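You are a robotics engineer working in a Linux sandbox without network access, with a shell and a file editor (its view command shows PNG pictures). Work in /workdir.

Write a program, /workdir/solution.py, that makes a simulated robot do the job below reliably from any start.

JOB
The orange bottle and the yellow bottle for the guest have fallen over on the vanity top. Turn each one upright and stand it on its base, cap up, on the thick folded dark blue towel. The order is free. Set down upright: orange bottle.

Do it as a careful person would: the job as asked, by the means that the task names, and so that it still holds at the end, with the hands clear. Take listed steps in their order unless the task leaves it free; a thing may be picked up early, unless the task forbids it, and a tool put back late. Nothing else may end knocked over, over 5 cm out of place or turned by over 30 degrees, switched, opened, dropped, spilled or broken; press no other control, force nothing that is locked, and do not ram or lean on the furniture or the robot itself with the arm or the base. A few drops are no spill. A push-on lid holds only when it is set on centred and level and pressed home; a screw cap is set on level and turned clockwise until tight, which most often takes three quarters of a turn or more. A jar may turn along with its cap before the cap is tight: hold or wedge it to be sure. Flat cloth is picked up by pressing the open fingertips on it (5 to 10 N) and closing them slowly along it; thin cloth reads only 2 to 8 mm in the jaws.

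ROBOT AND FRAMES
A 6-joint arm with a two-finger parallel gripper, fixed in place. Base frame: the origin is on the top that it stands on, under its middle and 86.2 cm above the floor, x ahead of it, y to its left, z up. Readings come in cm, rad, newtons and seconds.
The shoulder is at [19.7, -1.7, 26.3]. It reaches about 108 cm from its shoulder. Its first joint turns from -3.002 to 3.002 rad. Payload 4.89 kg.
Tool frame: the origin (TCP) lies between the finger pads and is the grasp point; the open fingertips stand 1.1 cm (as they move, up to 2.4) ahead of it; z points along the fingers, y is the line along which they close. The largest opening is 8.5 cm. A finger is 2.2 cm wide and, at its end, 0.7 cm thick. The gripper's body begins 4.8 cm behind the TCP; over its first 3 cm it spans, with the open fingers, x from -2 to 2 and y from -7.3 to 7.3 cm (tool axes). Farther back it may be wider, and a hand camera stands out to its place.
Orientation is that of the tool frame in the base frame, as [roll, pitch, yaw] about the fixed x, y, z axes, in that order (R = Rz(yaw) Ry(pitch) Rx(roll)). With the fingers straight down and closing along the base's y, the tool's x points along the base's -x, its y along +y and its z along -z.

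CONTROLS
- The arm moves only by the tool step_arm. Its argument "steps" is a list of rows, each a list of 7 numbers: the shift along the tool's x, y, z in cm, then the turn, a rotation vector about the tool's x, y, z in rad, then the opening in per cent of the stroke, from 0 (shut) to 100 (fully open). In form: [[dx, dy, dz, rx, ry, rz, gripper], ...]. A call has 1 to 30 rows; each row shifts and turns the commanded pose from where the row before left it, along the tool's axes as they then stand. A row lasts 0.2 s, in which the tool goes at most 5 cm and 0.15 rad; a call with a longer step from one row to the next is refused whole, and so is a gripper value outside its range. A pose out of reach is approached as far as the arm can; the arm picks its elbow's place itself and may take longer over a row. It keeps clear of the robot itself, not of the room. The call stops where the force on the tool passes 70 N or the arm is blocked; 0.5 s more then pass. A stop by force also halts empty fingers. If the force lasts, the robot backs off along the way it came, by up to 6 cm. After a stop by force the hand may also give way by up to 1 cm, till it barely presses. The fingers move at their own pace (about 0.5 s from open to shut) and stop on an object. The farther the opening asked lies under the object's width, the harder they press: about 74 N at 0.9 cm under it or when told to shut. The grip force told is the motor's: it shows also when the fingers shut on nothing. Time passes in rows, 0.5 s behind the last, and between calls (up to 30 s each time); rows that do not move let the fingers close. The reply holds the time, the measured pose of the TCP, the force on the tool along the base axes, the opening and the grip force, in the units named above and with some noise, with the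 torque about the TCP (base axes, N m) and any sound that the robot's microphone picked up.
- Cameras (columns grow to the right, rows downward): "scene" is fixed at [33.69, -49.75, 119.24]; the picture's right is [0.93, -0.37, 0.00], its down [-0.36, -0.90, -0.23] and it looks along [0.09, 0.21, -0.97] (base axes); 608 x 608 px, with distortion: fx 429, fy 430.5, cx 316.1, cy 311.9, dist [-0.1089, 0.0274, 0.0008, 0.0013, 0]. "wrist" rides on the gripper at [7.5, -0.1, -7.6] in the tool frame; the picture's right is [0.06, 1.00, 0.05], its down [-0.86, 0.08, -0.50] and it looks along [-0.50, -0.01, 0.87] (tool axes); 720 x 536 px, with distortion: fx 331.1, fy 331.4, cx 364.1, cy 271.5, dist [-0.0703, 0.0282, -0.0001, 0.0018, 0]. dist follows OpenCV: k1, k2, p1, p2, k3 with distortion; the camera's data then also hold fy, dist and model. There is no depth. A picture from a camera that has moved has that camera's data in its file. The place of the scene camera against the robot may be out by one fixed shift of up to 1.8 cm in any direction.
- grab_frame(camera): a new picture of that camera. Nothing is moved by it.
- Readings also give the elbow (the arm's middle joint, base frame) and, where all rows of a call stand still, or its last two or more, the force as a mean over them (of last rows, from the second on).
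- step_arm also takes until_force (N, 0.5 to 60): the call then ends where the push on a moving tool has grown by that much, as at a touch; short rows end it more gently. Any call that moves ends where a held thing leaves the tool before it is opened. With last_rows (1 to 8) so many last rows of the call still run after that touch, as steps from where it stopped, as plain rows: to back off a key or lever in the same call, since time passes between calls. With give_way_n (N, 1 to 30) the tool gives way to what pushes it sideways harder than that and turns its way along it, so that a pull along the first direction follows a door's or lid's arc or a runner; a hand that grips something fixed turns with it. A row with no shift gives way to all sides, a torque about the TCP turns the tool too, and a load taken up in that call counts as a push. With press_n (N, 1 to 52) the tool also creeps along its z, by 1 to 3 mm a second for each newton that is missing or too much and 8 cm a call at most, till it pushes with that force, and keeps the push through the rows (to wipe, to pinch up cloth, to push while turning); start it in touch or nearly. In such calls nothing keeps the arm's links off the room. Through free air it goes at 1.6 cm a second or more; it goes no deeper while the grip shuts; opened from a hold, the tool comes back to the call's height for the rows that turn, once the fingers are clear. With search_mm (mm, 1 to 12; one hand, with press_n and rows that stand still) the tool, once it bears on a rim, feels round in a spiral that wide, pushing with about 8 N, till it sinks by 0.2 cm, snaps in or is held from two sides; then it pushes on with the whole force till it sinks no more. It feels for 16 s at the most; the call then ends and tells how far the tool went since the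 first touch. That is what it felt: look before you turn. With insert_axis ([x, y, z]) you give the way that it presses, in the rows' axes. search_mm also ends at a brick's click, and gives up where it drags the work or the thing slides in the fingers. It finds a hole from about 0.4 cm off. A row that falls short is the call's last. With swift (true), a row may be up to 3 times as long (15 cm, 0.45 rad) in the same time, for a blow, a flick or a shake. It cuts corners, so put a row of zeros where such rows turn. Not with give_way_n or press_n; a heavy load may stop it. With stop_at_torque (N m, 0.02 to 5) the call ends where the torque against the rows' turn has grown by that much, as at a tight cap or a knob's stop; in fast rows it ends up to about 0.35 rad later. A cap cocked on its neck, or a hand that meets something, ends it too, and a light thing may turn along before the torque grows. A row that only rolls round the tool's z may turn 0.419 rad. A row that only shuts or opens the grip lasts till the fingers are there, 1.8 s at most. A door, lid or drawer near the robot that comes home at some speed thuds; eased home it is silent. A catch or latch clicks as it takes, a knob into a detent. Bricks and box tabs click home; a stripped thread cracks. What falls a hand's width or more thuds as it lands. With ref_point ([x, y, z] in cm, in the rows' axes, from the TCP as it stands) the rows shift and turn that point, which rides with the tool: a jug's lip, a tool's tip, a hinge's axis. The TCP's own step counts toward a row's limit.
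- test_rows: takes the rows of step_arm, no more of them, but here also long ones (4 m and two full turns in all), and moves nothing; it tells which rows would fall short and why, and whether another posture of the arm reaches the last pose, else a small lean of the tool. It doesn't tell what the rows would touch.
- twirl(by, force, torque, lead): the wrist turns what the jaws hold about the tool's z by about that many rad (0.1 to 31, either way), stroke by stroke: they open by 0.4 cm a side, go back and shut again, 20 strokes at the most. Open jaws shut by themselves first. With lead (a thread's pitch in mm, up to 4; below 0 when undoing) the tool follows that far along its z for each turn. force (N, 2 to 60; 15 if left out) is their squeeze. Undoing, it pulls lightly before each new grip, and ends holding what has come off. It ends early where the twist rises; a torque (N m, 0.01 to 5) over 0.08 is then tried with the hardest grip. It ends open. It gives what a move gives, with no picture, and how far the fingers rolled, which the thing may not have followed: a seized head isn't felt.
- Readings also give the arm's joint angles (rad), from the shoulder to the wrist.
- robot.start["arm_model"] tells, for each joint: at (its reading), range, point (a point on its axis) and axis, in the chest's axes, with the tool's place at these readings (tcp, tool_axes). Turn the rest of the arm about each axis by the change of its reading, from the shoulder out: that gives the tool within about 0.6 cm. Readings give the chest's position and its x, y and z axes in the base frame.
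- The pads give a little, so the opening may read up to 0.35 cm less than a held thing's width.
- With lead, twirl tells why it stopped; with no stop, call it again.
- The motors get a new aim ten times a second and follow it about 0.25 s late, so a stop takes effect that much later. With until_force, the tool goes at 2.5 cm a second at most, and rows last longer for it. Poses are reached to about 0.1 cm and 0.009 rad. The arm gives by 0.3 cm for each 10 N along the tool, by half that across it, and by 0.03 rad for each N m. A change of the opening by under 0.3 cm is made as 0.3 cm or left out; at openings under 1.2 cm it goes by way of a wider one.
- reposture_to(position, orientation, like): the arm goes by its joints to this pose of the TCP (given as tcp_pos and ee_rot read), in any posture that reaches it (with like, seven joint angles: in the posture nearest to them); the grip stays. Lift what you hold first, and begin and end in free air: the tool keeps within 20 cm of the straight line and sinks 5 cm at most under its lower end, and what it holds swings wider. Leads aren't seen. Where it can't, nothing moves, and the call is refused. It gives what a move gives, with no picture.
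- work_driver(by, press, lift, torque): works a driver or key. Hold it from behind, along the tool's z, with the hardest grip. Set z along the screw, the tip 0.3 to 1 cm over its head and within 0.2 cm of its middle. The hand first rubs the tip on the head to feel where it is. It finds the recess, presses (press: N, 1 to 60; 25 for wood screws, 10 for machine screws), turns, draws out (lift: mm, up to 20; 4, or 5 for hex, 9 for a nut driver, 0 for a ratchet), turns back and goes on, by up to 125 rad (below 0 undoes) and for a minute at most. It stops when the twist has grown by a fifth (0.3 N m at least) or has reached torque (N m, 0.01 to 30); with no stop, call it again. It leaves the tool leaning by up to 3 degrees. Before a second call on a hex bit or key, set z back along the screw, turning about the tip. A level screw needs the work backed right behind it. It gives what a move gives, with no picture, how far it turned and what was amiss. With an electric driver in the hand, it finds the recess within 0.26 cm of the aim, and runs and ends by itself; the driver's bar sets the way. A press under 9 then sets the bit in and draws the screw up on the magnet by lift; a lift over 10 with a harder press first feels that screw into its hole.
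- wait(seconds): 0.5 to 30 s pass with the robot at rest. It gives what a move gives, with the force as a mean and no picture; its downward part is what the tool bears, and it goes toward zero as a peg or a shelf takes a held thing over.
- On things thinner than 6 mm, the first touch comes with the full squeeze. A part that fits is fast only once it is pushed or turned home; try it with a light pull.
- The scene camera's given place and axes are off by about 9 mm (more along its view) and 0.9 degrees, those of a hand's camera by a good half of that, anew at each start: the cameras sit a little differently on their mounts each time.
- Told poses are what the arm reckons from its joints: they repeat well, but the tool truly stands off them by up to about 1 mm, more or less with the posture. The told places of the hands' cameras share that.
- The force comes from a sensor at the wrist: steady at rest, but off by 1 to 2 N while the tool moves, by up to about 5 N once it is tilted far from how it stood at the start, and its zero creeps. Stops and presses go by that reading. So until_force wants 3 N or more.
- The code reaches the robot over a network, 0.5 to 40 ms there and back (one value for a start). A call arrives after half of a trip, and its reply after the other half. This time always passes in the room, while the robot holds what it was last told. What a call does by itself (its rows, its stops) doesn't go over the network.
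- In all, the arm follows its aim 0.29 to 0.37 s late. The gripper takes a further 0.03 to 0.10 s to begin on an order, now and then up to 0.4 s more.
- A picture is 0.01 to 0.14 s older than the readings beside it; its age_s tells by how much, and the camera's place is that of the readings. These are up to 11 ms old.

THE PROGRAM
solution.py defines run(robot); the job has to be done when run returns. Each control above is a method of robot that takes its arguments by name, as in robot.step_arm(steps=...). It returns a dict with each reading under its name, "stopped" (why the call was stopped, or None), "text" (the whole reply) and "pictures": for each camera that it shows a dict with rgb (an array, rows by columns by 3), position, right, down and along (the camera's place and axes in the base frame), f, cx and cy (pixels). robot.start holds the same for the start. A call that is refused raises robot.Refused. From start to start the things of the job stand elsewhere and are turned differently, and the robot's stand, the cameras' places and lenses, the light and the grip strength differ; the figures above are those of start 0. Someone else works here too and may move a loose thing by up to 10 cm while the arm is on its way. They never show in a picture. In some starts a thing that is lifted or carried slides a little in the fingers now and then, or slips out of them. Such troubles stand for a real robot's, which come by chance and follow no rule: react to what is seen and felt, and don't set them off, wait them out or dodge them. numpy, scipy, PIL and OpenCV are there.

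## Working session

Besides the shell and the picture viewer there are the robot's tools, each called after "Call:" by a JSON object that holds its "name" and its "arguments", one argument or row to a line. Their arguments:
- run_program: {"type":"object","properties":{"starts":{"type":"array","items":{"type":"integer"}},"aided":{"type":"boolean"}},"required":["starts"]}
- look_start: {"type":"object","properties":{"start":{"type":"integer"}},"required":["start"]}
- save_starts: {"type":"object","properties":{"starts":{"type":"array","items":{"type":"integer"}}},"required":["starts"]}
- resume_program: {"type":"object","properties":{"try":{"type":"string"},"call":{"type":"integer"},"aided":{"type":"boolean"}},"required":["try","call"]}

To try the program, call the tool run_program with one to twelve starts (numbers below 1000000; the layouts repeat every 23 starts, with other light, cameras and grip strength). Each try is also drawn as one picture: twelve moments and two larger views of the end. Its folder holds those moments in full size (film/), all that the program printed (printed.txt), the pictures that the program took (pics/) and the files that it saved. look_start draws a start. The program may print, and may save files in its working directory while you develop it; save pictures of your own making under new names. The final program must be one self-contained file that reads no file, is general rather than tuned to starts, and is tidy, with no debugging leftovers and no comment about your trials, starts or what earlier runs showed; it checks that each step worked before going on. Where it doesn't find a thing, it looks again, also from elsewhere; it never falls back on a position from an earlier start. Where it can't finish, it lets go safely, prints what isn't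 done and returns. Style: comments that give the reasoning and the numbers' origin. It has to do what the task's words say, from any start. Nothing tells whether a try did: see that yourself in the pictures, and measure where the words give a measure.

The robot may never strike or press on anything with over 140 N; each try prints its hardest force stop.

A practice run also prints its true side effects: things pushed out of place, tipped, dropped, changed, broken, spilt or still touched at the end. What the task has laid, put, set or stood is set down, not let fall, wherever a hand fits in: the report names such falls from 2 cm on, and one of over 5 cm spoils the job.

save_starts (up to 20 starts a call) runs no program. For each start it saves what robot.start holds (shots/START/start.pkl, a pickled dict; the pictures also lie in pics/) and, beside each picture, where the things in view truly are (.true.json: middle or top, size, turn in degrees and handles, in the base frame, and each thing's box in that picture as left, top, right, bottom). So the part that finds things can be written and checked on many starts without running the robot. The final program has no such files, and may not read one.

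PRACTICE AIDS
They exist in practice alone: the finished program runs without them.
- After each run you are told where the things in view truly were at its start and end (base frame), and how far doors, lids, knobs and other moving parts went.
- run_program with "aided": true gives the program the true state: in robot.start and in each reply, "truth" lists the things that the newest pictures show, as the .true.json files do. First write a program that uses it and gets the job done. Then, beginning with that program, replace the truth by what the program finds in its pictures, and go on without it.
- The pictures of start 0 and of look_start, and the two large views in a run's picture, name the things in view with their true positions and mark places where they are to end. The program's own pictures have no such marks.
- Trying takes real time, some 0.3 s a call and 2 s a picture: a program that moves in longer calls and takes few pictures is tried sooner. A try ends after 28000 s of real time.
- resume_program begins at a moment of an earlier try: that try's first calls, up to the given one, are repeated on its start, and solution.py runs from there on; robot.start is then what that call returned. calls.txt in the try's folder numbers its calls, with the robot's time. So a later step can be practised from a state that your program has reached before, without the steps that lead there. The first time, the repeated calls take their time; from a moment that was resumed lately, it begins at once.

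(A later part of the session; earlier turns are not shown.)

View /workdir/tmp/a.png

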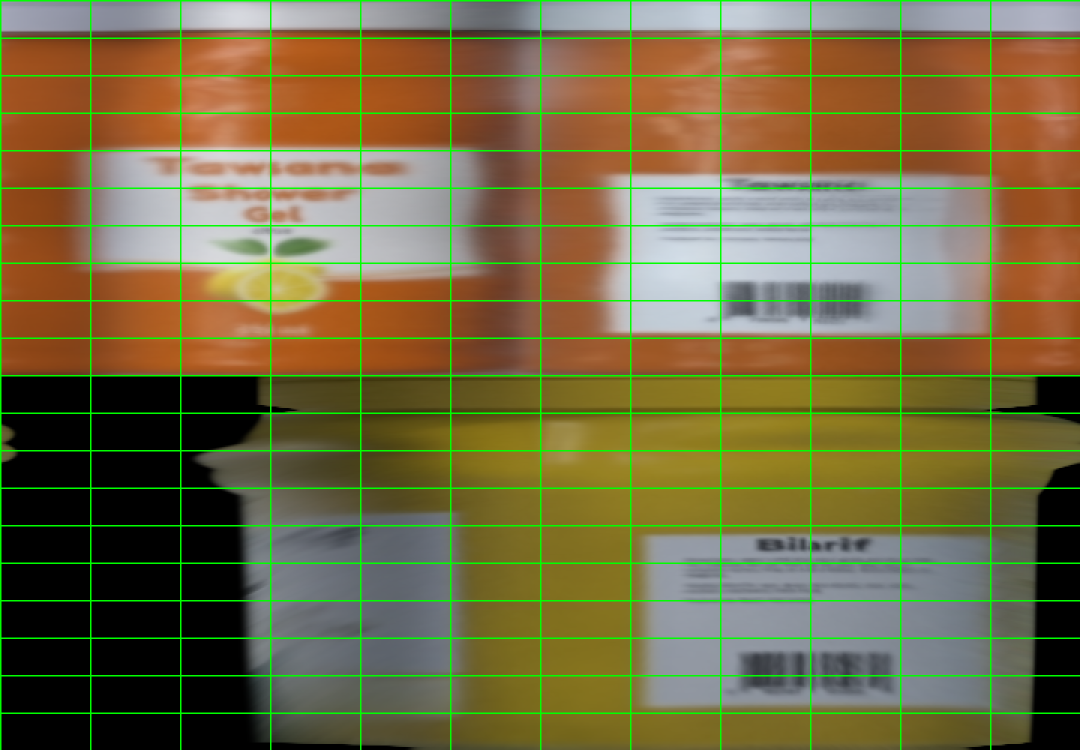

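```bash
cd /workdir && ls . src dev runs && cat src/a_geo.py
```

```text
.:
dev
pics
runs
shots
solution.py
src
start0
tmp

dev:
base.py
data.py
e1.py
e2.py
e3.py
e4.py
e5.py
mont.py
t1.py
t2.py
t3.py
t4.py
t5.py

runs:
003_start3
004_start14
005_start14
006_start14
006_start5
007_start14
008_start14
009_start0
009_start1
009_start15
009_start17
009_start21
009_start6
009_start8
009_start9

src:
a_geo.py
b_view.py
c_bottle.py
"""Stand the orange and the yellow bottle upright on the folded dark blue towel.

The hand camera surveys the vanity top. The survey pictures calibrate that
camera, give a height map of whatever stands about, and show the towel and the
bottles, whose outlines are fitted with a shape model. Each bottle, lying or
standing, is then gripped, turned upright, pressed into the soft towel to make
itself a seat, and let go. Every step is checked by grip, force or picture, and
a bottle that has moved, slipped or leans is looked for and taken again.

Lengths are in cm, angles in rad, forces in N; places are in the base frame.
"""
import itertools

import cv2
import numpy as np
from scipy import ndimage
from scipy.interpolate import PchipInterpolator
from scipy.optimize import least_squares
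from scipy.spatial import cKDTree
from scipy.spatial.transform import Rotation

UP = np.array([0.0, 0.0, 1.0])
DEG = np.pi / 180


# ---------------------------------------------------------------- geometry

def unit(v):
    v = np.asarray(v, float)
    return v / np.maximum(np.linalg.norm(v, axis=-1, keepdims=True), 1e-12)


def level(v):
    """The horizontal part of a vector."""
    return np.asarray(v, float) * [1, 1, 0]


def heading(angle):
    return np.array([np.cos(angle), np.sin(angle), 0.0])


def turn(rotvec):
    return cv2.Rodrigues(np.asarray(rotvec, float))[0]


def turn_vector(matrix):
    return Rotation.from_matrix(matrix).as_rotvec()


def turn_between(a, b):
    """The smallest rotation vector that takes direction a to direction b."""
    axis = np.cross(a, b)
    return unit(axis) * np.arctan2(np.linalg.norm(axis), a @ b)


def axes_from(z, x_hint):
    z = unit(z)
    x = unit(x_hint - z * (z @ x_hint))
    return np.column_stack([x, np.cross(z, x), z])


class Pose:
    """A place p and axes R (as columns)."""

    def __init__(self, p, R):
        self.p, self.R = np.asarray(p, float), np.asarray(R, float)

    def __matmul__(self, other):
        return Pose(self.p + self.R @ other.p, self.R @ other.R)

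    def inverse(self):
        return Pose(-self.R.T @ self.p, self.R.T)

    def apply(self, points):
        return points @ self.R.T + self.p

    def shifted(self, by):
        return Pose(self.p + by, self.R)

    def backed(self, by):
        return self.shifted(-by * self.R[:, 2])


# -------------------------------------------------------------- kinematics

# Link sizes as robot.start["arm_model"] gives them.
HUB = np.array([6.0, 0.0, 26.3])  # where the first two joint axes cross
UPPER_ARM, FOREARM, WRIST_SIDE, WRIST_LINK, TOOL_LENGTH = 42.5, 39.2, 13.4, 10.0, 24.2
# The six moving joints' ranges from the same model, less a margin. The fifth
# is kept positive, so that the wrist never passes through its singular pose.
JOINT_LOW = np.array([-2.9, -1.6, 0.2, -1.1, 0.25, -3.0])
JOINT_HIGH = np.array([2.9, 1.9, 2.8, 4.7, 2.89, 3.0])


def joints_for(poses):
    """Joint angles (elbow up) for each tool pose; NaN where it is out of reach."""
    p = np.array([pose.p for pose in poses])
    R = np.array([pose.R for pose in poses])
    x, y, z = R[:, :, 0], R[:, :, 1], R[:, :, 2]
    wrist = p - TOOL_LENGTH * z - HUB
    with np.errstate(invalid="ignore"):
        q1 = np.arctan2(wrist[:, 1], wrist[:, 0]) - np.arcsin(WRIST_SIDE / np.hypot(wrist[:, 0], wrist[:, 1]))
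        out = np.column_stack([np.cos(q1), np.sin(q1), 0 * q1])
        side = np.cross(UP, out)
        link = unit(np.cross(z, side))
        reach = ((wrist - WRIST_LINK * link) * out).sum(1)
        rise = wrist[:, 2] - WRIST_LINK * link[:, 2]
        q3 = np.arccos((reach ** 2 + rise ** 2 - UPPER_ARM ** 2 - FOREARM ** 2) / (2 * UPPER_ARM * FOREARM))
        q2 = np.arctan2(reach, rise) - np.arctan2(FOREARM * np.sin(q3), UPPER_ARM + FOREARM * np.cos(q3))
        q4 = q2 + q3 + np.arctan2(link[:, 2], (link * out).sum(1))
        q4 = (q4 + 1.33) % (2 * np.pi) - 1.33  # wrapped in the gap of that joint's range
        q5 = np.arccos((z * side).sum(1))
        q6 = np.arctan2((link * y).sum(1), -(link * x).sum(1))
        q = np.column_stack([q1, q2, q3, q4, q5, q6])
        q[~((q > JOINT_LOW) & (q < JOINT_HIGH)).all(1)] = np.nan
    return q


def skeleton(q):
    """For rows of joint angles: the arm's side axis, elbow, forearm end, wrist and tool axes."""
    q1, q2, q3, q4, q5, q6 = (q[:, k, None] for k in range(6))
    out = np.cos(q1) * [1, 0, 0] + np.sin(q1) * [0, 1, 0]
    side = np.cross(UP, out)
    elbow = HUB + UPPER_ARM * (np.sin(q2) * out + np.cos(q2) * UP)
    cuff = elbow + FOREARM * (np.sin(q2 + q3) * out + np.cos(q2 + q3) * UP)
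    link = np.cos(q4 - q2 - q3) * out + np.sin(q4 - q2 - q3) * UP
    wrist = cuff + WRIST_SIDE * side + WRIST_LINK * link
    z = np.sin(q5) * np.cross(side, link) + np.cos(q5) * side
    x = -np.cos(q6) * link - np.sin(q6) * np.cross(z, link)
    return side, elbow, cuff, wrist, np.stack([x, np.cross(z, x), z], axis=2)


def poses_at(q):
    _, _, _, wrist, R = skeleton(q)
    return [Pose(w + TOOL_LENGTH * r[:, 2], r) for w, r in zip(wrist, R)]
```

```bash
cd /workdir && cat src/b_view.py src/c_bottle.py
```

```text
# ---------------------------------------------------------------- pictures

def finger_boxes(width):
    """Corners (low, high) of boxes round the +y finger in the tool frame, at an opening."""
    inner = width / 2
    tip = 2.4 - 1.3 * (width / 8.5) ** 2  # the tips swing from 2.4 ahead (shut) to 1.1 (open)
    return [((-1.1, inner, tip - 3.8), (1.1, inner + 0.9, tip)),
            ((-1.4, inner, tip - 5.9), (1.4, inner + 2.6, tip - 3.6)),
            ((-2.0, 0.0, -8.0), (2.0, 6.3 + width / 8.5, -4.8))]


class View:
    """A picture freed of lens distortion, with its camera's pose and colour maps."""

    def __init__(self, picture, tool=None, width=None):
        rgb = np.ascontiguousarray(picture["rgb"], np.uint8)
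        lens = np.array([[picture["f"], 0, picture["cx"]],
                         [0, picture.get("fy", picture["f"]), picture["cy"]], [0, 0, 1]], float)
        border = 20  # straightening the barrel distortion pushes the rim outward
        self.K = lens + [[0, 0, border], [0, 0, border], [0, 0, 0]]
        self.size = (rgb.shape[1] + 2 * border, rgb.shape[0] + 2 * border)
        dist = np.asarray(picture.get("dist", np.zeros(5)), float)
        mx, my = cv2.initUndistortRectifyMap(lens, dist, None, self.K, self.size, cv2.CV_32FC1)
        self.rgb = cv2.remap(rgb, mx, my, cv2.INTER_CUBIC, borderMode=cv2.BORDER_REPLICATE)
        clear = ((mx > 2) & (my > 2) & (mx < rgb.shape[1] - 3) & (my < rgb.shape[0] - 3)).astype(np.uint8)
        self.told = Pose(picture["position"], axes_from(picture["along"], np.asarray(picture["right"], float)))
        self.pose = self.told
        self.tool = tool
        if tool is not None:
            self._blank_fingers(clear, width)
        self.clear = clear > 0  # pixels that show the room
        self._maps = {}

    def _blank_fingers(self, clear, width):
        """The fingers are the dark, grey pixels near where the fingers must be."""
        near = np.zeros_like(clear)
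        for (low, high), sign in itertools.product(finger_boxes(width), (1, -1)):
            corners = np.array(list(itertools.product(*zip(np.subtract(low, 0.7), np.add(high, 0.7)))))
            uv, depth = self.project(self.tool.apply(corners * [1, sign, 1]))
            cv2.fillConvexPoly(near, cv2.convexHull(uv[depth > 0.3].astype(np.int32)), 1)
        smooth = cv2.blur(self.rgb, (3, 3)).astype(int)
        grey = (np.ptp(smooth, axis=2) < 0.3 * smooth.max(2) + 8) & (smooth.max(2) < 110)
        fingers = cv2.morphologyEx(near * grey, cv2.MORPH_OPEN, np.ones((7, 7), np.uint8))  # not cords or shadows
        fingers = cv2.morphologyEx(fingers, cv2.MORPH_CLOSE, np.ones((31, 31), np.uint8))  # with the pads' light edges
        clear[cv2.dilate(fingers, np.ones((7, 7), np.uint8)) > 0] = 0

    def project(self, points):
        local = (points - self.pose.p) @ self.pose.R
        depth = local[..., 2]
        return local[..., :2] / np.maximum(depth, 0.3)[..., None] * self.K[[0, 1], [0, 1]] + self.K[:2, 2], depth

    def local_rays(self, uv):
        flat = (np.asarray(uv, float) - self.K[:2, 2]) / self.K[[0, 1], [0, 1]]
        return np.concatenate([flat, np.ones_like(flat[..., :1])], axis=-1)

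    def at_height(self, uv, z):
        """Where the rays through these pixels meet the level z."""
        rays = self.local_rays(uv) @ self.pose.R.T
        return self.pose.p + rays * ((z - self.pose.p[2]) / np.minimum(rays[..., 2], -1e-3))[..., None]

    def sample(self, image, uv):
        """The image at these pixels, interpolated; zero outside the picture."""
        return ndimage.map_coordinates(image, [uv[..., 1], uv[..., 0]], order=1, output=np.float32)

    def shows(self, uv, depth):
        return (depth > 1.5) & (self.sample(self.clear.view(np.uint8), uv) > 0.99)

    def balanced(self):
        """The picture with the colour cast taken out; the white top comes to about 1."""
        if "balanced" not in self._maps:
            rgb = cv2.GaussianBlur(self.rgb.astype(np.float32), (0, 0), 0.8)
            some = rgb[::4, ::4][self.clear[::4, ::4]]
            some = some[(np.ptp(some, axis=1) < 0.3 * some.max(1)) & (some.max(1) < 250)]
            white = np.full(3, 160.0)
            if len(some) > 100:
                white = np.median(some[some.min(1) >= np.percentile(some.min(1), 75)], axis=0)
            self._maps["balanced"] = (rgb / np.maximum(white, 20)).astype(np.float32)
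        return self._maps["balanced"]

    def colour(self, name):
        """Mask of the pixels that have one of COLOURS."""
        if name not in self._maps:
            hue, saturation, value = cv2.split(cv2.cvtColor(self.balanced(), cv2.COLOR_RGB2HSV))
            low, high, least = COLOURS[name]
            chroma = saturation * value * ((hue > low) & (hue < high) & (saturation > least))
            # A blurred edge lies where the colour has fallen to half, whatever is behind it.
            mask = (chroma > 0.09) & (chroma > 0.5 * cv2.dilate(chroma, np.ones((5, 5), np.uint8)))
            self._maps[name] = cv2.morphologyEx(mask.astype(np.uint8), cv2.MORPH_OPEN, np.ones((3, 3), np.uint8))
        return self._maps[name]


# Hue range (degrees) and least saturation, as measured in balanced pictures.
COLOURS = {"orange": (8, 37, 0.55), "yellow": (40, 66, 0.55), "blue": (205, 245, 0.55)}


def calibrate(views):
    """The small pose by which the hand camera sits off its told place.

    Rays to one feature from two survey poses meet only if the camera's seat is
    right, and the hand is turned differently for each picture.
    """
    sift, matcher = cv2.SIFT_create(1200, contrastThreshold=0.015), cv2.BFMatcher()
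    found = []
    for view in views:
        inner = cv2.erode(view.clear.astype(np.uint8), np.ones((15, 15), np.uint8))
        found.append(sift.detectAndCompute(cv2.cvtColor(view.rgb, cv2.COLOR_RGB2GRAY), inner))

    def miss(seat, a, b, rays_a, rays_b):
        pose_a, pose_b = a.told @ seat, b.told @ seat
        base = unit(pose_b.p - pose_a.p)
        ra, rb = rays_a @ pose_a.R.T, rays_b @ pose_b.R.T
        na, nb = np.cross(base, ra), np.cross(base, rb)
        return a.K[0, 0] * (na * rb).sum(1) / np.sqrt((na ** 2).sum(1) + (nb ** 2).sum(1) + 1e-9)  # pixels

    def seat_of(x):
        return Pose(x[:3], turn(x[3:]))

    pairs = []
    for i, j in itertools.combinations(range(len(views)), 2):
        (keys_a, marks_a), (keys_b, marks_b) = found[i], found[j]
        if len(keys_a) < 10 or len(keys_b) < 10:
            continue
        good = [m for m, n in matcher.knnMatch(marks_a, marks_b, k=2) if m.distance < 0.75 * n.distance]
        if len(good) >= 10:
            rays_a = unit(views[i].local_rays([keys_a[m.queryIdx].pt for m in good]))
            rays_b = unit(views[j].local_rays([keys_b[m.trainIdx].pt for m in good]))
            sane = np.abs(miss(seat_of(np.zeros(6)), views[i], views[j], rays_a, rays_b)) < 12
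            pairs.append((views[i], views[j], rays_a[sane], rays_b[sane]))
    spread = np.array([0.4] * 3 + [0.5 * DEG] * 3)  # the told error of the camera's place and axes
    x = np.zeros(6)
    for softness in (2.0, 0.4):
        x = least_squares(lambda y: np.concatenate([miss(seat_of(y), *pair) for pair in pairs] + [0.3 * y / spread]),
                          x, x_scale=spread, loss="cauchy", f_scale=softness).x
    return seat_of(x)


def height_image(view, others):
    """Height at every second pixel (NaN if unsure), by sweeping level planes through neighbouring views."""
    half = np.array([[0.5, 0, -0.25], [0, 0.5, -0.25], [0, 0, 1]])
    size = (view.size[0] // 2, view.size[1] // 2)

    def small(v):
        rgb = cv2.resize(v.rgb, size, interpolation=cv2.INTER_AREA).astype(np.float32)
        # Mostly the blue channel: it also parts yellow and orange from white.
        grey = rgb @ np.float32([0.2, 0.3, 0.5])
        return grey - grey.mean(), cv2.erode(cv2.resize(v.clear.astype(np.uint8), size), np.ones((9, 9), np.uint8))

    def mean(image):
        return cv2.blur(image, (7, 7))

    def plane_to_image(v, z):
        return half @ v.K @ v.pose.R.T @ np.column_stack([[1, 0, 0], [0, 1, 0], z * UP - v.pose.p])

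    heights = np.arange(-4.0, 32.0, 0.75)
    own, own_clear = small(view)
    own_mean = mean(own)
    own_var = mean(own * own) - own_mean ** 2
    smalls = [small(other) for other in others]
    score = np.zeros((len(heights),) + own.shape, np.float32)
    for k, z in enumerate(heights):
        back = np.linalg.inv(plane_to_image(view, z))
        total, count = np.zeros_like(own), np.zeros_like(own)
        for other, (image, clear) in zip(others, smalls):
            warp = plane_to_image(other, z) @ back
            moved = cv2.warpPerspective(image, warp, size, flags=cv2.INTER_LINEAR | cv2.WARP_INVERSE_MAP)
            seen = cv2.warpPerspective(clear, warp, size, flags=cv2.INTER_NEAREST | cv2.WARP_INVERSE_MAP)
            moved_mean = mean(moved)
            spread = np.sqrt((own_var + 1) * (np.maximum(mean(moved * moved) - moved_mean ** 2, 0) + 1))
            total += seen * np.maximum((mean(own * moved) - own_mean * moved_mean) / spread, 0)
            count += seen
        score[k] = total / np.maximum(count, 2)  # one neighbour alone is no proof
    best = score.argmax(0)
    peak = score.max(0)
    rival = np.where(np.abs(np.arange(len(heights))[:, None, None] - best) > 4, score, 0).max(0)
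    sure = (own_clear > 0) & (peak > 0.7) & (peak - rival > 0.12) & (best > 0) & (best < len(heights) - 1)
    # True surfaces give connected patches of like height; false matches give specks.
    patches = np.where(sure, best, -9).astype(np.int16)
    cv2.filterSpeckles(patches, -9, 25, 1)
    v, u = np.nonzero(patches >= 0)
    k = best[v, u]
    below, at, above = score[k - 1, v, u], score[k, v, u], score[k + 1, v, u]
    z = np.full(own.shape, np.nan)
    z[v, u] = heights[k] + 0.75 * (above - below) / (2 * (2 * at - above - below) + 1e-6)
    return z


def surface_points(views):
    """Points on the things in view, kept where other views agree rather than see through them."""
    images = []
    for view in views:
        others = sorted((v for v in views if v is not view), key=lambda v: np.linalg.norm(v.pose.p - view.pose.p))
        images.append(height_image(view, others[:3]))
    kept = []
    for view, image in zip(views, images):
        v, u = np.nonzero(np.isfinite(image))
        points = view.at_height(np.column_stack([u, v]) * 2 + 0.5, image[v, u])
        votes = np.zeros(len(points))
        for other, other_image in zip(views, images):
            if other is not view:
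                uv = (other.project(points)[0] - 0.5) / 2
                z = ndimage.map_coordinates(other_image, [uv[:, 1], uv[:, 0]], order=0, cval=np.nan)
                votes += np.abs(z - points[:, 2]) < 1.0
                votes -= 0.7 * (z < points[:, 2] - 4)
        kept.append(points[votes >= 1])
    return np.concatenate(kept)


# ----------------------------------------------------------------- bottles

class Shape:
    """A flattened bottle of unit length (foot to the flip lid's seam): z is its axis, x its wide side.

    profile: rows of height, half width, half thickness and squareness of the
    section (2 is an ellipse). labels: for the +y and the -y face, the lower
    and upper end of the white label and the part of the width that it covers.
    """

    def __init__(self, colour, profile, labels, coloured_up_to):
        self.colour = colour
        self.labels = labels
        profile = np.array(profile)
        self.section = PchipInterpolator(profile[:, 0], profile[:, 1:])
        self.top = profile[-1, 0]
        heights = np.unique(np.concatenate([profile[:, 0], np.arange(0.05, self.top, 0.025)]).round(3))
        angles = np.linspace(0, 2 * np.pi, 48, endpoint=False)
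        self.rings = np.array([self.surface(h, angles) for h in heights])
        self.normals = np.array([self.normal(h, angles) for h in heights])
        # The rims are listed twice, the second time with the normal of the end face.
        self.rings = np.concatenate([self.rings[:1], self.rings, self.rings[-1:]])
        self.normals = np.concatenate([0 * self.normals[:1] - UP, self.normals, 0 * self.normals[:1] + UP])
        x, y, z = np.moveaxis(self.rings, 2, 0)
        self.coloured = z <= coloured_up_to
        borders = []
        for face, (low, high, part) in zip((1, -1), labels):
            self.coloured &= ~((y * face > 0) & (z > low) & (z < high) & (np.abs(x) < part * x.max(1, keepdims=True)))
            edge = np.arccos(part ** (self.section(0.3)[2] / 2))
            borders += [(h, face * a, face * way, 0) for h in np.arange(low + 0.03, high - 0.02, 0.04)
                        for a, way in ((edge, 1), (np.pi - edge, -1))]
            borders += [(high, face * a, 0, -1) for a in np.linspace(edge + 0.2, np.pi - edge - 0.2, 9)]
        # Points on the labels' borders: place, surface normal, and the way from colour to label.
        self.borders = np.array([(self.surface(h, a), self.normal(h, a),
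                                  unit(self.surface(h + 0.01 * dh, a + 0.01 * da) - self.surface(h, a)))
                                 for h, a, da, dh in borders])

    def surface(self, height, angle):
        a, b, squareness = self.section(height)
        c, s = np.cos(angle), np.sin(angle)
        return np.stack([a * np.sign(c) * np.abs(c) ** (2 / squareness),
                         b * np.sign(s) * np.abs(s) ** (2 / squareness), height + 0 * c], axis=-1)

    def normal(self, height, angle):
        around = self.surface(height, angle + 0.05) - self.surface(height, angle - 0.05)
        along = self.surface(min(height + 0.004, self.top), angle) - self.surface(max(height - 0.004, 0), angle)
        return unit(np.cross(around, along))


# Proportions measured from calibrated pictures of the two bottles. Their size is fitted anew each time.
ORANGE = Shape("orange",
               [(0.0, 0.180, 0.108, 2.5), (0.02, 0.192, 0.119, 2.5), (0.15, 0.192, 0.119, 2.5),
                (0.38, 0.176, 0.108, 2.5), (0.62, 0.192, 0.119, 2.5), (0.70, 0.188, 0.119, 2.5),
                (0.80, 0.145, 0.100, 2.3), (0.90, 0.102, 0.100, 2.0), (0.915, 0.100, 0.098, 2.0),
                (0.92, 0.110, 0.110, 2.0), (1.05, 0.110, 0.110, 2.0)],
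               labels=[(0.2, 0.62, 0.999), (0.1, 0.62, 0.999)], coloured_up_to=0.905)
YELLOW = Shape("yellow",
               [(0.0, 0.183, 0.102, 2.5), (0.02, 0.195, 0.113, 2.5), (0.38, 0.195, 0.113, 2.5),
                (0.68, 0.195, 0.113, 2.5), (0.75, 0.185, 0.110, 2.5), (0.82, 0.145, 0.095, 2.3),
                (0.90, 0.100, 0.095, 2.0), (0.915, 0.095, 0.095, 2.0),
                (0.92, 0.105, 0.105, 2.0), (1.04, 0.105, 0.105, 2.0)],
               labels=[(0.05, 0.68, 0.999), (0.05, 0.68, 0.999)], coloured_up_to=1.1)


class Bottle:
    """A shape at a pose (origin in the middle of its foot), with a length."""

    def __init__(self, shape, pose, length):
        self.shape, self.pose, self.length = shape, pose, length

    @property
    def axis(self):
        return self.pose.R[:, 2]

    @property
    def lean(self):
        return np.arccos(np.clip(self.axis[2], -1, 1))

    @property
    def middle(self):
        return self.on_axis(0.5)

    def on_axis(self, height):
        return self.pose.p + self.axis * height * self.length

    def at(self, pose):
        return Bottle(self.shape, pose, self.length)

    def points(self):
        return self.pose.apply(self.shape.rings * self.length)

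    def gap_to(self, other):
        """How far foot or cap are from those of another pose of this bottle."""
        return max(np.linalg.norm(self.on_axis(h) - other.on_axis(h)) for h in (0, 1))

    def outline(self, view):
        """Points where the colour should end in a view, with the outward direction in the picture."""
        shape, points = self.shape, self.points()
        normals = shape.normals @ self.pose.R.T
        facing = (normals * unit(view.pose.p - points)).sum(2)
        places, ways = [], []
        for along in (0, 1):  # the contour runs where the surface turns away from the camera
            ahead = [np.roll(a, -1, along) for a in (facing, points, normals, shape.coloured)]
            crossed = (facing * ahead[0] < 0) & shape.coloured & ahead[3]
            crossed[-1] = False
            part = (facing[crossed] / (facing[crossed] - ahead[0][crossed]))[:, None]
            places.append(points[crossed] * (1 - part) + ahead[1][crossed] * part)
            ways.append(normals[crossed] * (1 - part) + ahead[2][crossed] * part)
        contour = sum(map(len, places))
        border = self.pose.apply(shape.borders[:, 0] * self.length)
        shown = ((shape.borders[:, 1] @ self.pose.R.T) * unit(view.pose.p - border)).sum(1) > 0.15
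        places = np.concatenate(places + [border[shown]])
        ways = np.concatenate(ways + [shape.borders[shown, 2] @ self.pose.R.T])
        uv, depth = view.project(places)
        outward = unit(view.project(places + 0.01 * ways)[0] - uv)
        body = np.zeros(view.clear.shape, np.uint8)
        ring_uv, ring_depth = view.project(points)
        for k in np.nonzero(np.minimum(ring_depth[1:].min(1), ring_depth[:-1].min(1)) > 0.5)[0]:
            cv2.fillConvexPoly(body, cv2.convexHull(ring_uv[k:k + 2].reshape(-1, 2).round().astype(np.int32)), 1)
        hidden = (view.sample(body, uv + 2.5 * outward) > 0.5) & (np.arange(len(uv)) < contour)
        keep = view.shows(uv + 3 * outward, depth) & view.shows(uv - 3 * outward, depth) & ~hidden
        return places[keep], uv[keep], depth[keep], outward[keep]

    def misses(self, view, reach):
        """The outline, and how many pixels outward of it the colour really ends (NaN: not within reach cm)."""
        places, uv, depth, outward = self.outline(view)
        span = np.clip(reach * view.K[0, 0] / depth, 2.0, 90.0)
        steps = np.linspace(-1, 1, 31) * span[:, None]
        along = uv[:, None] + steps[..., None] * outward[:, None]
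        colour = view.sample(view.colour(self.shape.colour), along) - 0.5
        ends = (colour[:, :-1] > 0) & (colour[:, 1:] <= 0) & view.shows(along[:, 1:], depth[:, None])
        k = np.where(ends, np.abs(steps[:, :-1] + steps[:, 1:]), np.inf).argmin(1)
        rows = np.arange(len(k))
        inside, outside = colour[rows, k], colour[rows, k + 1]
        miss = steps[rows, k] + inside / np.maximum(inside - outside, 1e-6) * span / 15
        return places, uv, depth, outward, np.where(ends.any(1), miss, np.nan)

    def match(self, views):
        """The part of the outline that these views confirm to within 2.5 mm."""
        miss = np.concatenate([self.misses(view, 0.25)[-1] for view in views])
        return np.isfinite(miss).sum() / (len(miss) + 5)

    def fitted(self, views, spread, axes=np.eye(3), reaches=(2.5, 2.0, 1.5, 1.0, 0.7, 0.5, 0.4, 0.3, 0.3)):
        """The pose and length near these that best fit the outline to the views.

        spread tells how far off they may be: shift and turn along the given
        axes, then the length's relative error.
        """
        trust = np.zeros((7, 7))
        trust[:3, :3] = trust[3:6, 3:6] = axes.T
        trust[6, 6] = 1
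        trust /= np.array(spread)[:, None]
        bottle = self
        for reach in reaches:
            drift = np.concatenate([bottle.middle - self.middle, turn_vector(bottle.pose.R @ self.pose.R.T),
                                    [np.log(bottle.length / self.length)]])
            rows, values = [trust], [-trust @ drift]
            for view in views:
                places, uv, depth, outward, miss = bottle.misses(view, reach)
                # A point's shift along this direction is what moves the outline outward.
                flat = view.local_rays(uv)[:, :2]
                across = np.column_stack([outward, -(outward * flat).sum(1)]) @ view.pose.R.T
                pixel = depth / view.K[0, 0]
                error = 2 * np.hypot(0.7 * pixel, 0.04)  # doubled, as neighbours err alike
                weight = 1 / error / np.sqrt(1 + (miss * pixel / np.maximum(0.3 * reach, pixel)) ** 2)
                arm = places - bottle.middle
                found = np.isfinite(miss)
                rows.append((np.column_stack([across, np.cross(arm, across), (arm * across).sum(1)])
                             * weight[:, None])[found])
                values.append((miss * pixel * weight)[found])
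            step = np.linalg.lstsq(np.concatenate(rows), np.concatenate(values), rcond=None)[0]
            R, length = turn(step[3:6]) @ bottle.pose.R, bottle.length * np.exp(np.clip(step[6], -0.2, 0.2))
            bottle = Bottle(self.shape, Pose(bottle.middle + step[:3] - 0.5 * length * R[:, 2], R), length)
        return bottle
```

```bash
cd /workdir && cat dev/base.py dev/data.py dev/mont.py dev/t5.py dev/e5.py dev/t3.py
```

```text
import numpy as np, pickle, time, os
from scipy.spatial.transform import Rotation as Rot
LOG=open("log.txt","w")
def print(*a):
    LOG.write(" ".join(map(str,a))+"\n"); LOG.flush()
def unit(v):
    v=np.asarray(v,float); return v/np.linalg.norm(v)
def frame(z,xhint):
    z=unit(z); x=np.asarray(xhint,float); x=unit(x-z*(x@z)); return np.column_stack([x,np.cross(z,x),z])
class A:
    def __init__(s,robot):
        s.r=robot; s.last=robot.start; s.g=100; s.n=0
        s.truth={}
        s.upd(robot.start)
    def upd(s,r):
        for t in r.get('truth',[]) or []:
            s.truth[t['name']]=t
        if 'tcp_pos' in r: s.last=r
        return r
    def pose(s):
        return np.array(s.last['tcp_pos'],float),Rot.from_euler('xyz',s.last['ee_rot']).as_matrix()
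    def move(s,p,R=None,step=4,turn=.13,**kw):
        p0,R0=s.pose(); p=np.array(p,float)
        if R is None: R=R0
        w=Rot.from_matrix(R0.T@R).as_rotvec()
        n=int(max(1,np.ceil(np.linalg.norm(p-p0)/step),np.ceil(np.linalg.norm(w)/turn)))
        rows=[]
        for i in range(n):
            Ri=R0@Rot.from_rotvec(w*i/n).as_matrix()
            rows.append([*map(float,Ri.T@(p-p0)/n),*map(float,w/n),s.g])
        for i in range(0,n,30):
            r=s.upd(s.r.step_arm(steps=rows[i:i+30],**kw))
            if r['stopped']: break
        p1,R1=s.pose()
        print('move',np.round(p,1),'err',np.round(p1-p,2),'%.3f'%Rot.from_matrix(R1.T@R).magnitude(),'t',r['t'],r['stopped'],'F',r['ft_force'],r['ft_torque'],'w',r['gripper_width'],r['finger_force'],'q',r['joint angles'],list(r.get('pictures',{})))
        return r
    def grip(s,g,n=3):
        s.g=g
        r=s.upd(s.r.step_arm(steps=[[0,0,0,0,0,0,g]]*n))
        print('grip',g,'t',r['t'],r['stopped'],'F',r['ft_force'],r['ft_torque'],'w',r['gripper_width'],r['finger_force'])
        return r
    def snap(s,cam='wrist'):
        r=s.upd(s.r.grab_frame(camera=cam))
        pickle.dump(dict(r),open(f'snap{s.n:02d}_{cam}.pkl','wb')); s.n+=1
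        return r
import glob,pickle,sys,time
for f in sorted(glob.glob('/workdir/src/[a-e]_*.py')): exec(compile(open(f).read(),f,'exec'))
sys.path.insert(0,'/workdir/dev')
from mont import mont
np.set_printoptions(precision=2,suppress=True,linewidth=170)
STARTS=[0,6,8,9,15,17,21,1]
def load(s,cal=True):
    d=f'/workdir/runs/009_start{s}'
    st=pickle.load(open(d+'/start.pkl','rb'))
    c=st['pictures']['wrist']; P=Pose(st['tcp_pos'],Rotation.from_euler('xyz',st['ee_rot']).as_matrix())
    mount=P.inverse()@View(c).pose
    W=[];S=[View(st['pictures']['scene'])];T={t['name']:t for t in st['truth']};ALL={}
    for f in sorted(glob.glob(d+'/snap*.pkl')):
        r=pickle.load(open(f,'rb'))
        for t in r['truth']: T[t['name']]=t; ALL[t['name'],round(t['centre'][0]/4),round(t['centre'][1]/4)]=t
        if 'wrist' in f:
            c=r['pictures']['wrist']; W.append(View(c,View(c).pose@mount.inverse(),8.5))
        else: S.append(View(r['pictures']['scene']))
    T['all']=list(ALL.values())
    if cal:
        seat=Pose(*pickle.load(open(d+'/seat.pk','rb')))
        for v in W: v.pose=v.told@seat
    return W,S,T
import sys,cv2,numpy as np
def mont(ims,out,cols=3,w=640):
    ims=[cv2.imread(i) if isinstance(i,str) else i for i in ims]
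    ims=[cv2.resize(i,(w,int(i.shape[0]*w/i.shape[1])),interpolation=cv2.INTER_AREA) for i in ims]
    h=max(i.shape[0] for i in ims)
    ims=[np.pad(i,((0,h-i.shape[0]),(0,0),(0,0))) for i in ims]
    while len(ims)%cols: ims.append(ims[0]*0)
    cv2.imwrite(out,np.vstack([np.hstack(ims[k:k+cols]) for k in range(0,len(ims),cols)]))
if __name__=='__main__': mont(sys.argv[4:],sys.argv[1],int(sys.argv[2]),int(sys.argv[3]))
exec(open('dev/data.py').read())
import re
def truebottle(T,shape):
    name='shower gel bottle' if shape.colour=='orange' else 'junior shampoo bottle'
    b=T[name];l=T[name+' flip lid'];c=np.array(b['centre']);z=unit(np.array(l['centre'])-c)
    R=axes_from(z,np.array(l['axis']))
    return Bottle(shape,Pose(c-z*b['size'][2]/2,R),b['size'][2])
def draw(b,v,reach=.5):
    im=v.rgb[:,:,::-1].copy();p,uv,d,o,m=b.misses(v,reach)
    c=v.project(b.middle)[0];r=int(.7*b.length*v.K[0,0]/v.project(b.middle)[1]);k=200/r
    im=cv2.warpAffine(im,np.array([[k,0,200-k*c[0]],[0,k,200-k*c[1]]]),(400,400))
    for a,n,e in zip(uv,o,m):
        cv2.circle(im,tuple(((a-c)*k+200).round().astype(int)),1,(0,255,0) if np.isfinite(e) else (0,0,255),-1)
    return im
if __name__=='__main__':
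  D={s:load(s) for s in STARTS}
  src=open('src/c_bottle.py').read()
  tex=[]
  for shape in (ORANGE,YELLOW):
    prof=np.array(eval(re.search(shape.colour.upper()+r' = Shape\("\w+",\s*(\[.*?\]),\s*labels',src,re.S).group(1)))
    up=.905 if shape is ORANGE else 1.1
    sets=[(s,D[s][0][-5:]+D[s][0][2:5:2] if shape is ORANGE else D[s][0][8:12]) for s in STARTS if s!=15 or shape is ORANGE]
    B={s:truebottle(D[s][2],shape) for s,_ in sets}
    for it in range(5):
        A=[];y=[]
        for s,V in sets:
            t=truebottle(D[s][2],shape);b=t.fitted(V,[1,1,1,.1,.1,.1,.0005],reaches=(.6,.4,.3,.3));B[s]=b
            if it==4:
                f=t.fitted(V,[1,1,1,.1,.1,.1,.1],reaches=(.6,.4,.3,.3));print(s,f.middle-t.middle,turn_vector(t.pose.R.T@f.pose.R)/DEG,'%.3f %.2f'%(f.length/t.length,f.match(V)))
            for v in V:
                p,uv,d,o,m=b.misses(v,.3);ok=np.isfinite(m);p,uv,d,o,m=p[ok],uv[ok],d[ok],o[ok],m[ok]
                X=b.pose.inverse().apply(p)/b.length;h=np.clip(X[:,2],0,shape.top);a_,b_,n_=shape.section(h).T
                ang=np.arctan2(np.sign(X[:,1])*abs(X[:,1]/b_)**(n_/2),np.sign(X[:,0])*abs(X[:,0]/a_)**(n_/2))
                def pt(pr):
                    a_,b_,n_=PchipInterpolator(pr[:,0],pr[:,1:])(h).T;c,s_=np.cos(ang),np.sin(ang)
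                    return np.stack([a_*np.sign(c)*abs(c)**(2/n_),b_*np.sign(s_)*abs(s_)**(2/n_),h],1)
                f0=v.project(b.pose.apply(pt(prof)*b.length))[0];J=[]
                for i in range(len(prof)):
                    for j in (1,2):
                        pr=prof.copy();pr[i,j]+=1e-3;J.append(((v.project(b.pose.apply(pt(pr)*b.length))[0]-f0)*o).sum(1)/1e-3)
                pr=prof.copy();pr[:,3]+=(prof[:,3]-2)*.02;J.append(((v.project(b.pose.apply(pt(pr)*b.length))[0]-f0)*o).sum(1)/1e-3)
                J.append(((v.project(b.pose.apply((pt(prof)+np.outer(h>shape.top-.002,UP)*1e-3)*b.length))[0]-f0)*o).sum(1)/1e-3)
                w=1/np.sqrt(1+m**2);A.append(np.array(J).T*w[:,None]);y.append(m*w)
        A=np.concatenate(A);y=np.concatenate(y);x=np.linalg.solve(A.T@A+np.eye(A.shape[1])*1e6,A.T@y)
        prof[:,1:3]+=x[:-2].reshape(-1,2);prof[:,3]+=(prof[:,3]-2)*20*x[-2];prof[-1,0]+=x[-1]
        shape=Shape(shape.colour,prof.round(3),shape.labels,up)
    print(shape.colour,y.std(),[tuple(map(float,r)) for r in prof.round(3)])
    hs=np.arange(1,0,-.004);an=np.radians(np.arange(0,360,.5))
    X=np.array([shape.surface(h,an) for h in hs]);N=np.array([shape.normal(h,an) for h in hs]);acc=0;ws=1e-6
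    for s,V in sets:
        b=B[s];P=b.pose.apply(X*b.length)
        for v in V:
            uv,d=v.project(P);w=np.clip(((N@b.pose.R.T)*unit(v.pose.p-P)).sum(2),0,1)**4*v.shows(uv,d)
            acc=acc+w[...,None]*cv2.remap(v.rgb[:,:,::-1].copy(),uv.astype(np.float32),None,1);ws=ws+w
    im=(acc/ws[...,None]).astype(np.uint8)
    for g in range(0,360,30):cv2.line(im,(g*2,0),(g*2,999),(0,255,0))
    for g in range(0,250,25):cv2.line(im,(0,g),(999,g),(0,255,0))
    tex.append(im)
  mont(tex,'tmp/a.png',1,1080)
def run(robot):
    a=A(robot)
    O=np.array(a.truth['shower gel bottle']['centre']);Y=np.array(a.truth['junior shampoo bottle']['centre']);T=np.array(a.truth['folded hand towel']['centre'])
    pickle.dump(dict(robot.start),open('start.pkl','wb'))
    c=robot.start['pictures']['wrist']; P=Pose(*a.pose())
    mount=P.inverse()@Pose(c['position'],np.column_stack([c['right'],c['down'],c['along']]))
    def view(eye,target,twist):
        for pull in np.arange(0,1,.05):
            e=eye+(np.r_[HUB[:2]+unit(eye[:2]-HUB[:2])*50,eye[2]]-eye)*pull
            out=turn(UP*twist)@unit(level(e-HUB))
            z=unit(target-e)
            R=turn(turn_between(-UP,z))@axes_from(-UP,np.cross(UP,out))
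            P=Pose(e,R)@mount.inverse()
            q=joints_for([P])[0]
            if np.isfinite(q).all() and q[2]<2.4 and q[2]>.5: return P
    def go(P):
        if P is None: print('none');return
        if a.move(P.p,Rotation.from_matrix(P.R).as_matrix())['stopped']: raise SystemExit
        a.upd(robot.wait(seconds=.5))
        a.snap()
    if P.p[2]<38: a.move([*P.p[:2],38])
    d=unit(level(Y-T)); n=np.cross(UP,d); L=np.linalg.norm(level(Y-T))
    N=9
    for k in range(N):
        f=k/(N-1)
        eye=level(T)+d*(2+(L-22)*f)+n*(5 if k%2 else -5)+UP*49
        go(view(eye,level(T)+d*(L-6)*f+UP*10*f,(.8,.6,.3,0,-.3,-.6,-.6,-.3,0)[k]))
    a.snap('scene')
    out=unit(level(Y-HUB)); side=np.cross(UP,out)
    if np.linalg.norm(level(Y-HUB))>60:
        for ang in (-.4,.5,1.2):
            go(view(Y-turn(UP*ang)@out*23+UP*18,Y,ang))
        a.move(a.pose()[0]+UP*3-out*15)
    out=unit(level(O-HUB))
    for ang in (0,1.57,3.14,4.71):
        go(view(O+turn(UP*ang)@out*9+UP*29,O,0))
    go(view(O+UP*19,O,0))
    a.snap('scene')
exec(open('dev/data.py').read())
ims=[]
for s in STARTS[:6]:
    W,S,T=load(s);t=time.time()
    H=[];zs=[]
    for v in W[:9]:
        o=sorted([w for w in W[:9] if w is not v],key=lambda w:np.linalg.norm(w.pose.p-v.pose.p))[:3]
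        P=surface_points(v,o)
        h=np.full((140,150),-5.);ij=np.round(P[:,:2]+[10,75]).astype(int);ok=(ij>=0).all(1)&(ij<h.shape).all(1)
        np.maximum.at(h,tuple(ij[ok].T),P[ok,2]);H.append(h);zs.append(P[:,2])
    z=np.concatenate(zs);z=z[abs(z+.5)<2];hh,e=np.histogram(z,40);tb=[t['foot_top_z'][0] for t in T['all'] if t['name']=='scrubbing brush']
    print(s,'%.1fs'%(time.time()-t),'table',e[ndimage.gaussian_filter1d(hh*1.,2).argmax()]+.05,np.median(z),tb)
    h=np.max(H,0)
    im=cv2.applyColorMap(np.clip((h+2)*8,0,255).astype(np.uint8),cv2.COLORMAP_TURBO);im[h==-5]=90
    im=cv2.resize(im,None,fx=4,fy=4,interpolation=cv2.INTER_NEAREST)
    for t in T['all']:
        if 'foot_top_z' in t and t['foot_top_z'][1]>4: cv2.putText(im,'%.0f'%t['foot_top_z'][1],(int((t['centre'][1]+75)*4),int((t['centre'][0]+10)*4)),0,.45,(255,255,255),1)
    ims.append(im)
mont(ims,'tmp/a.png',3,560)
```

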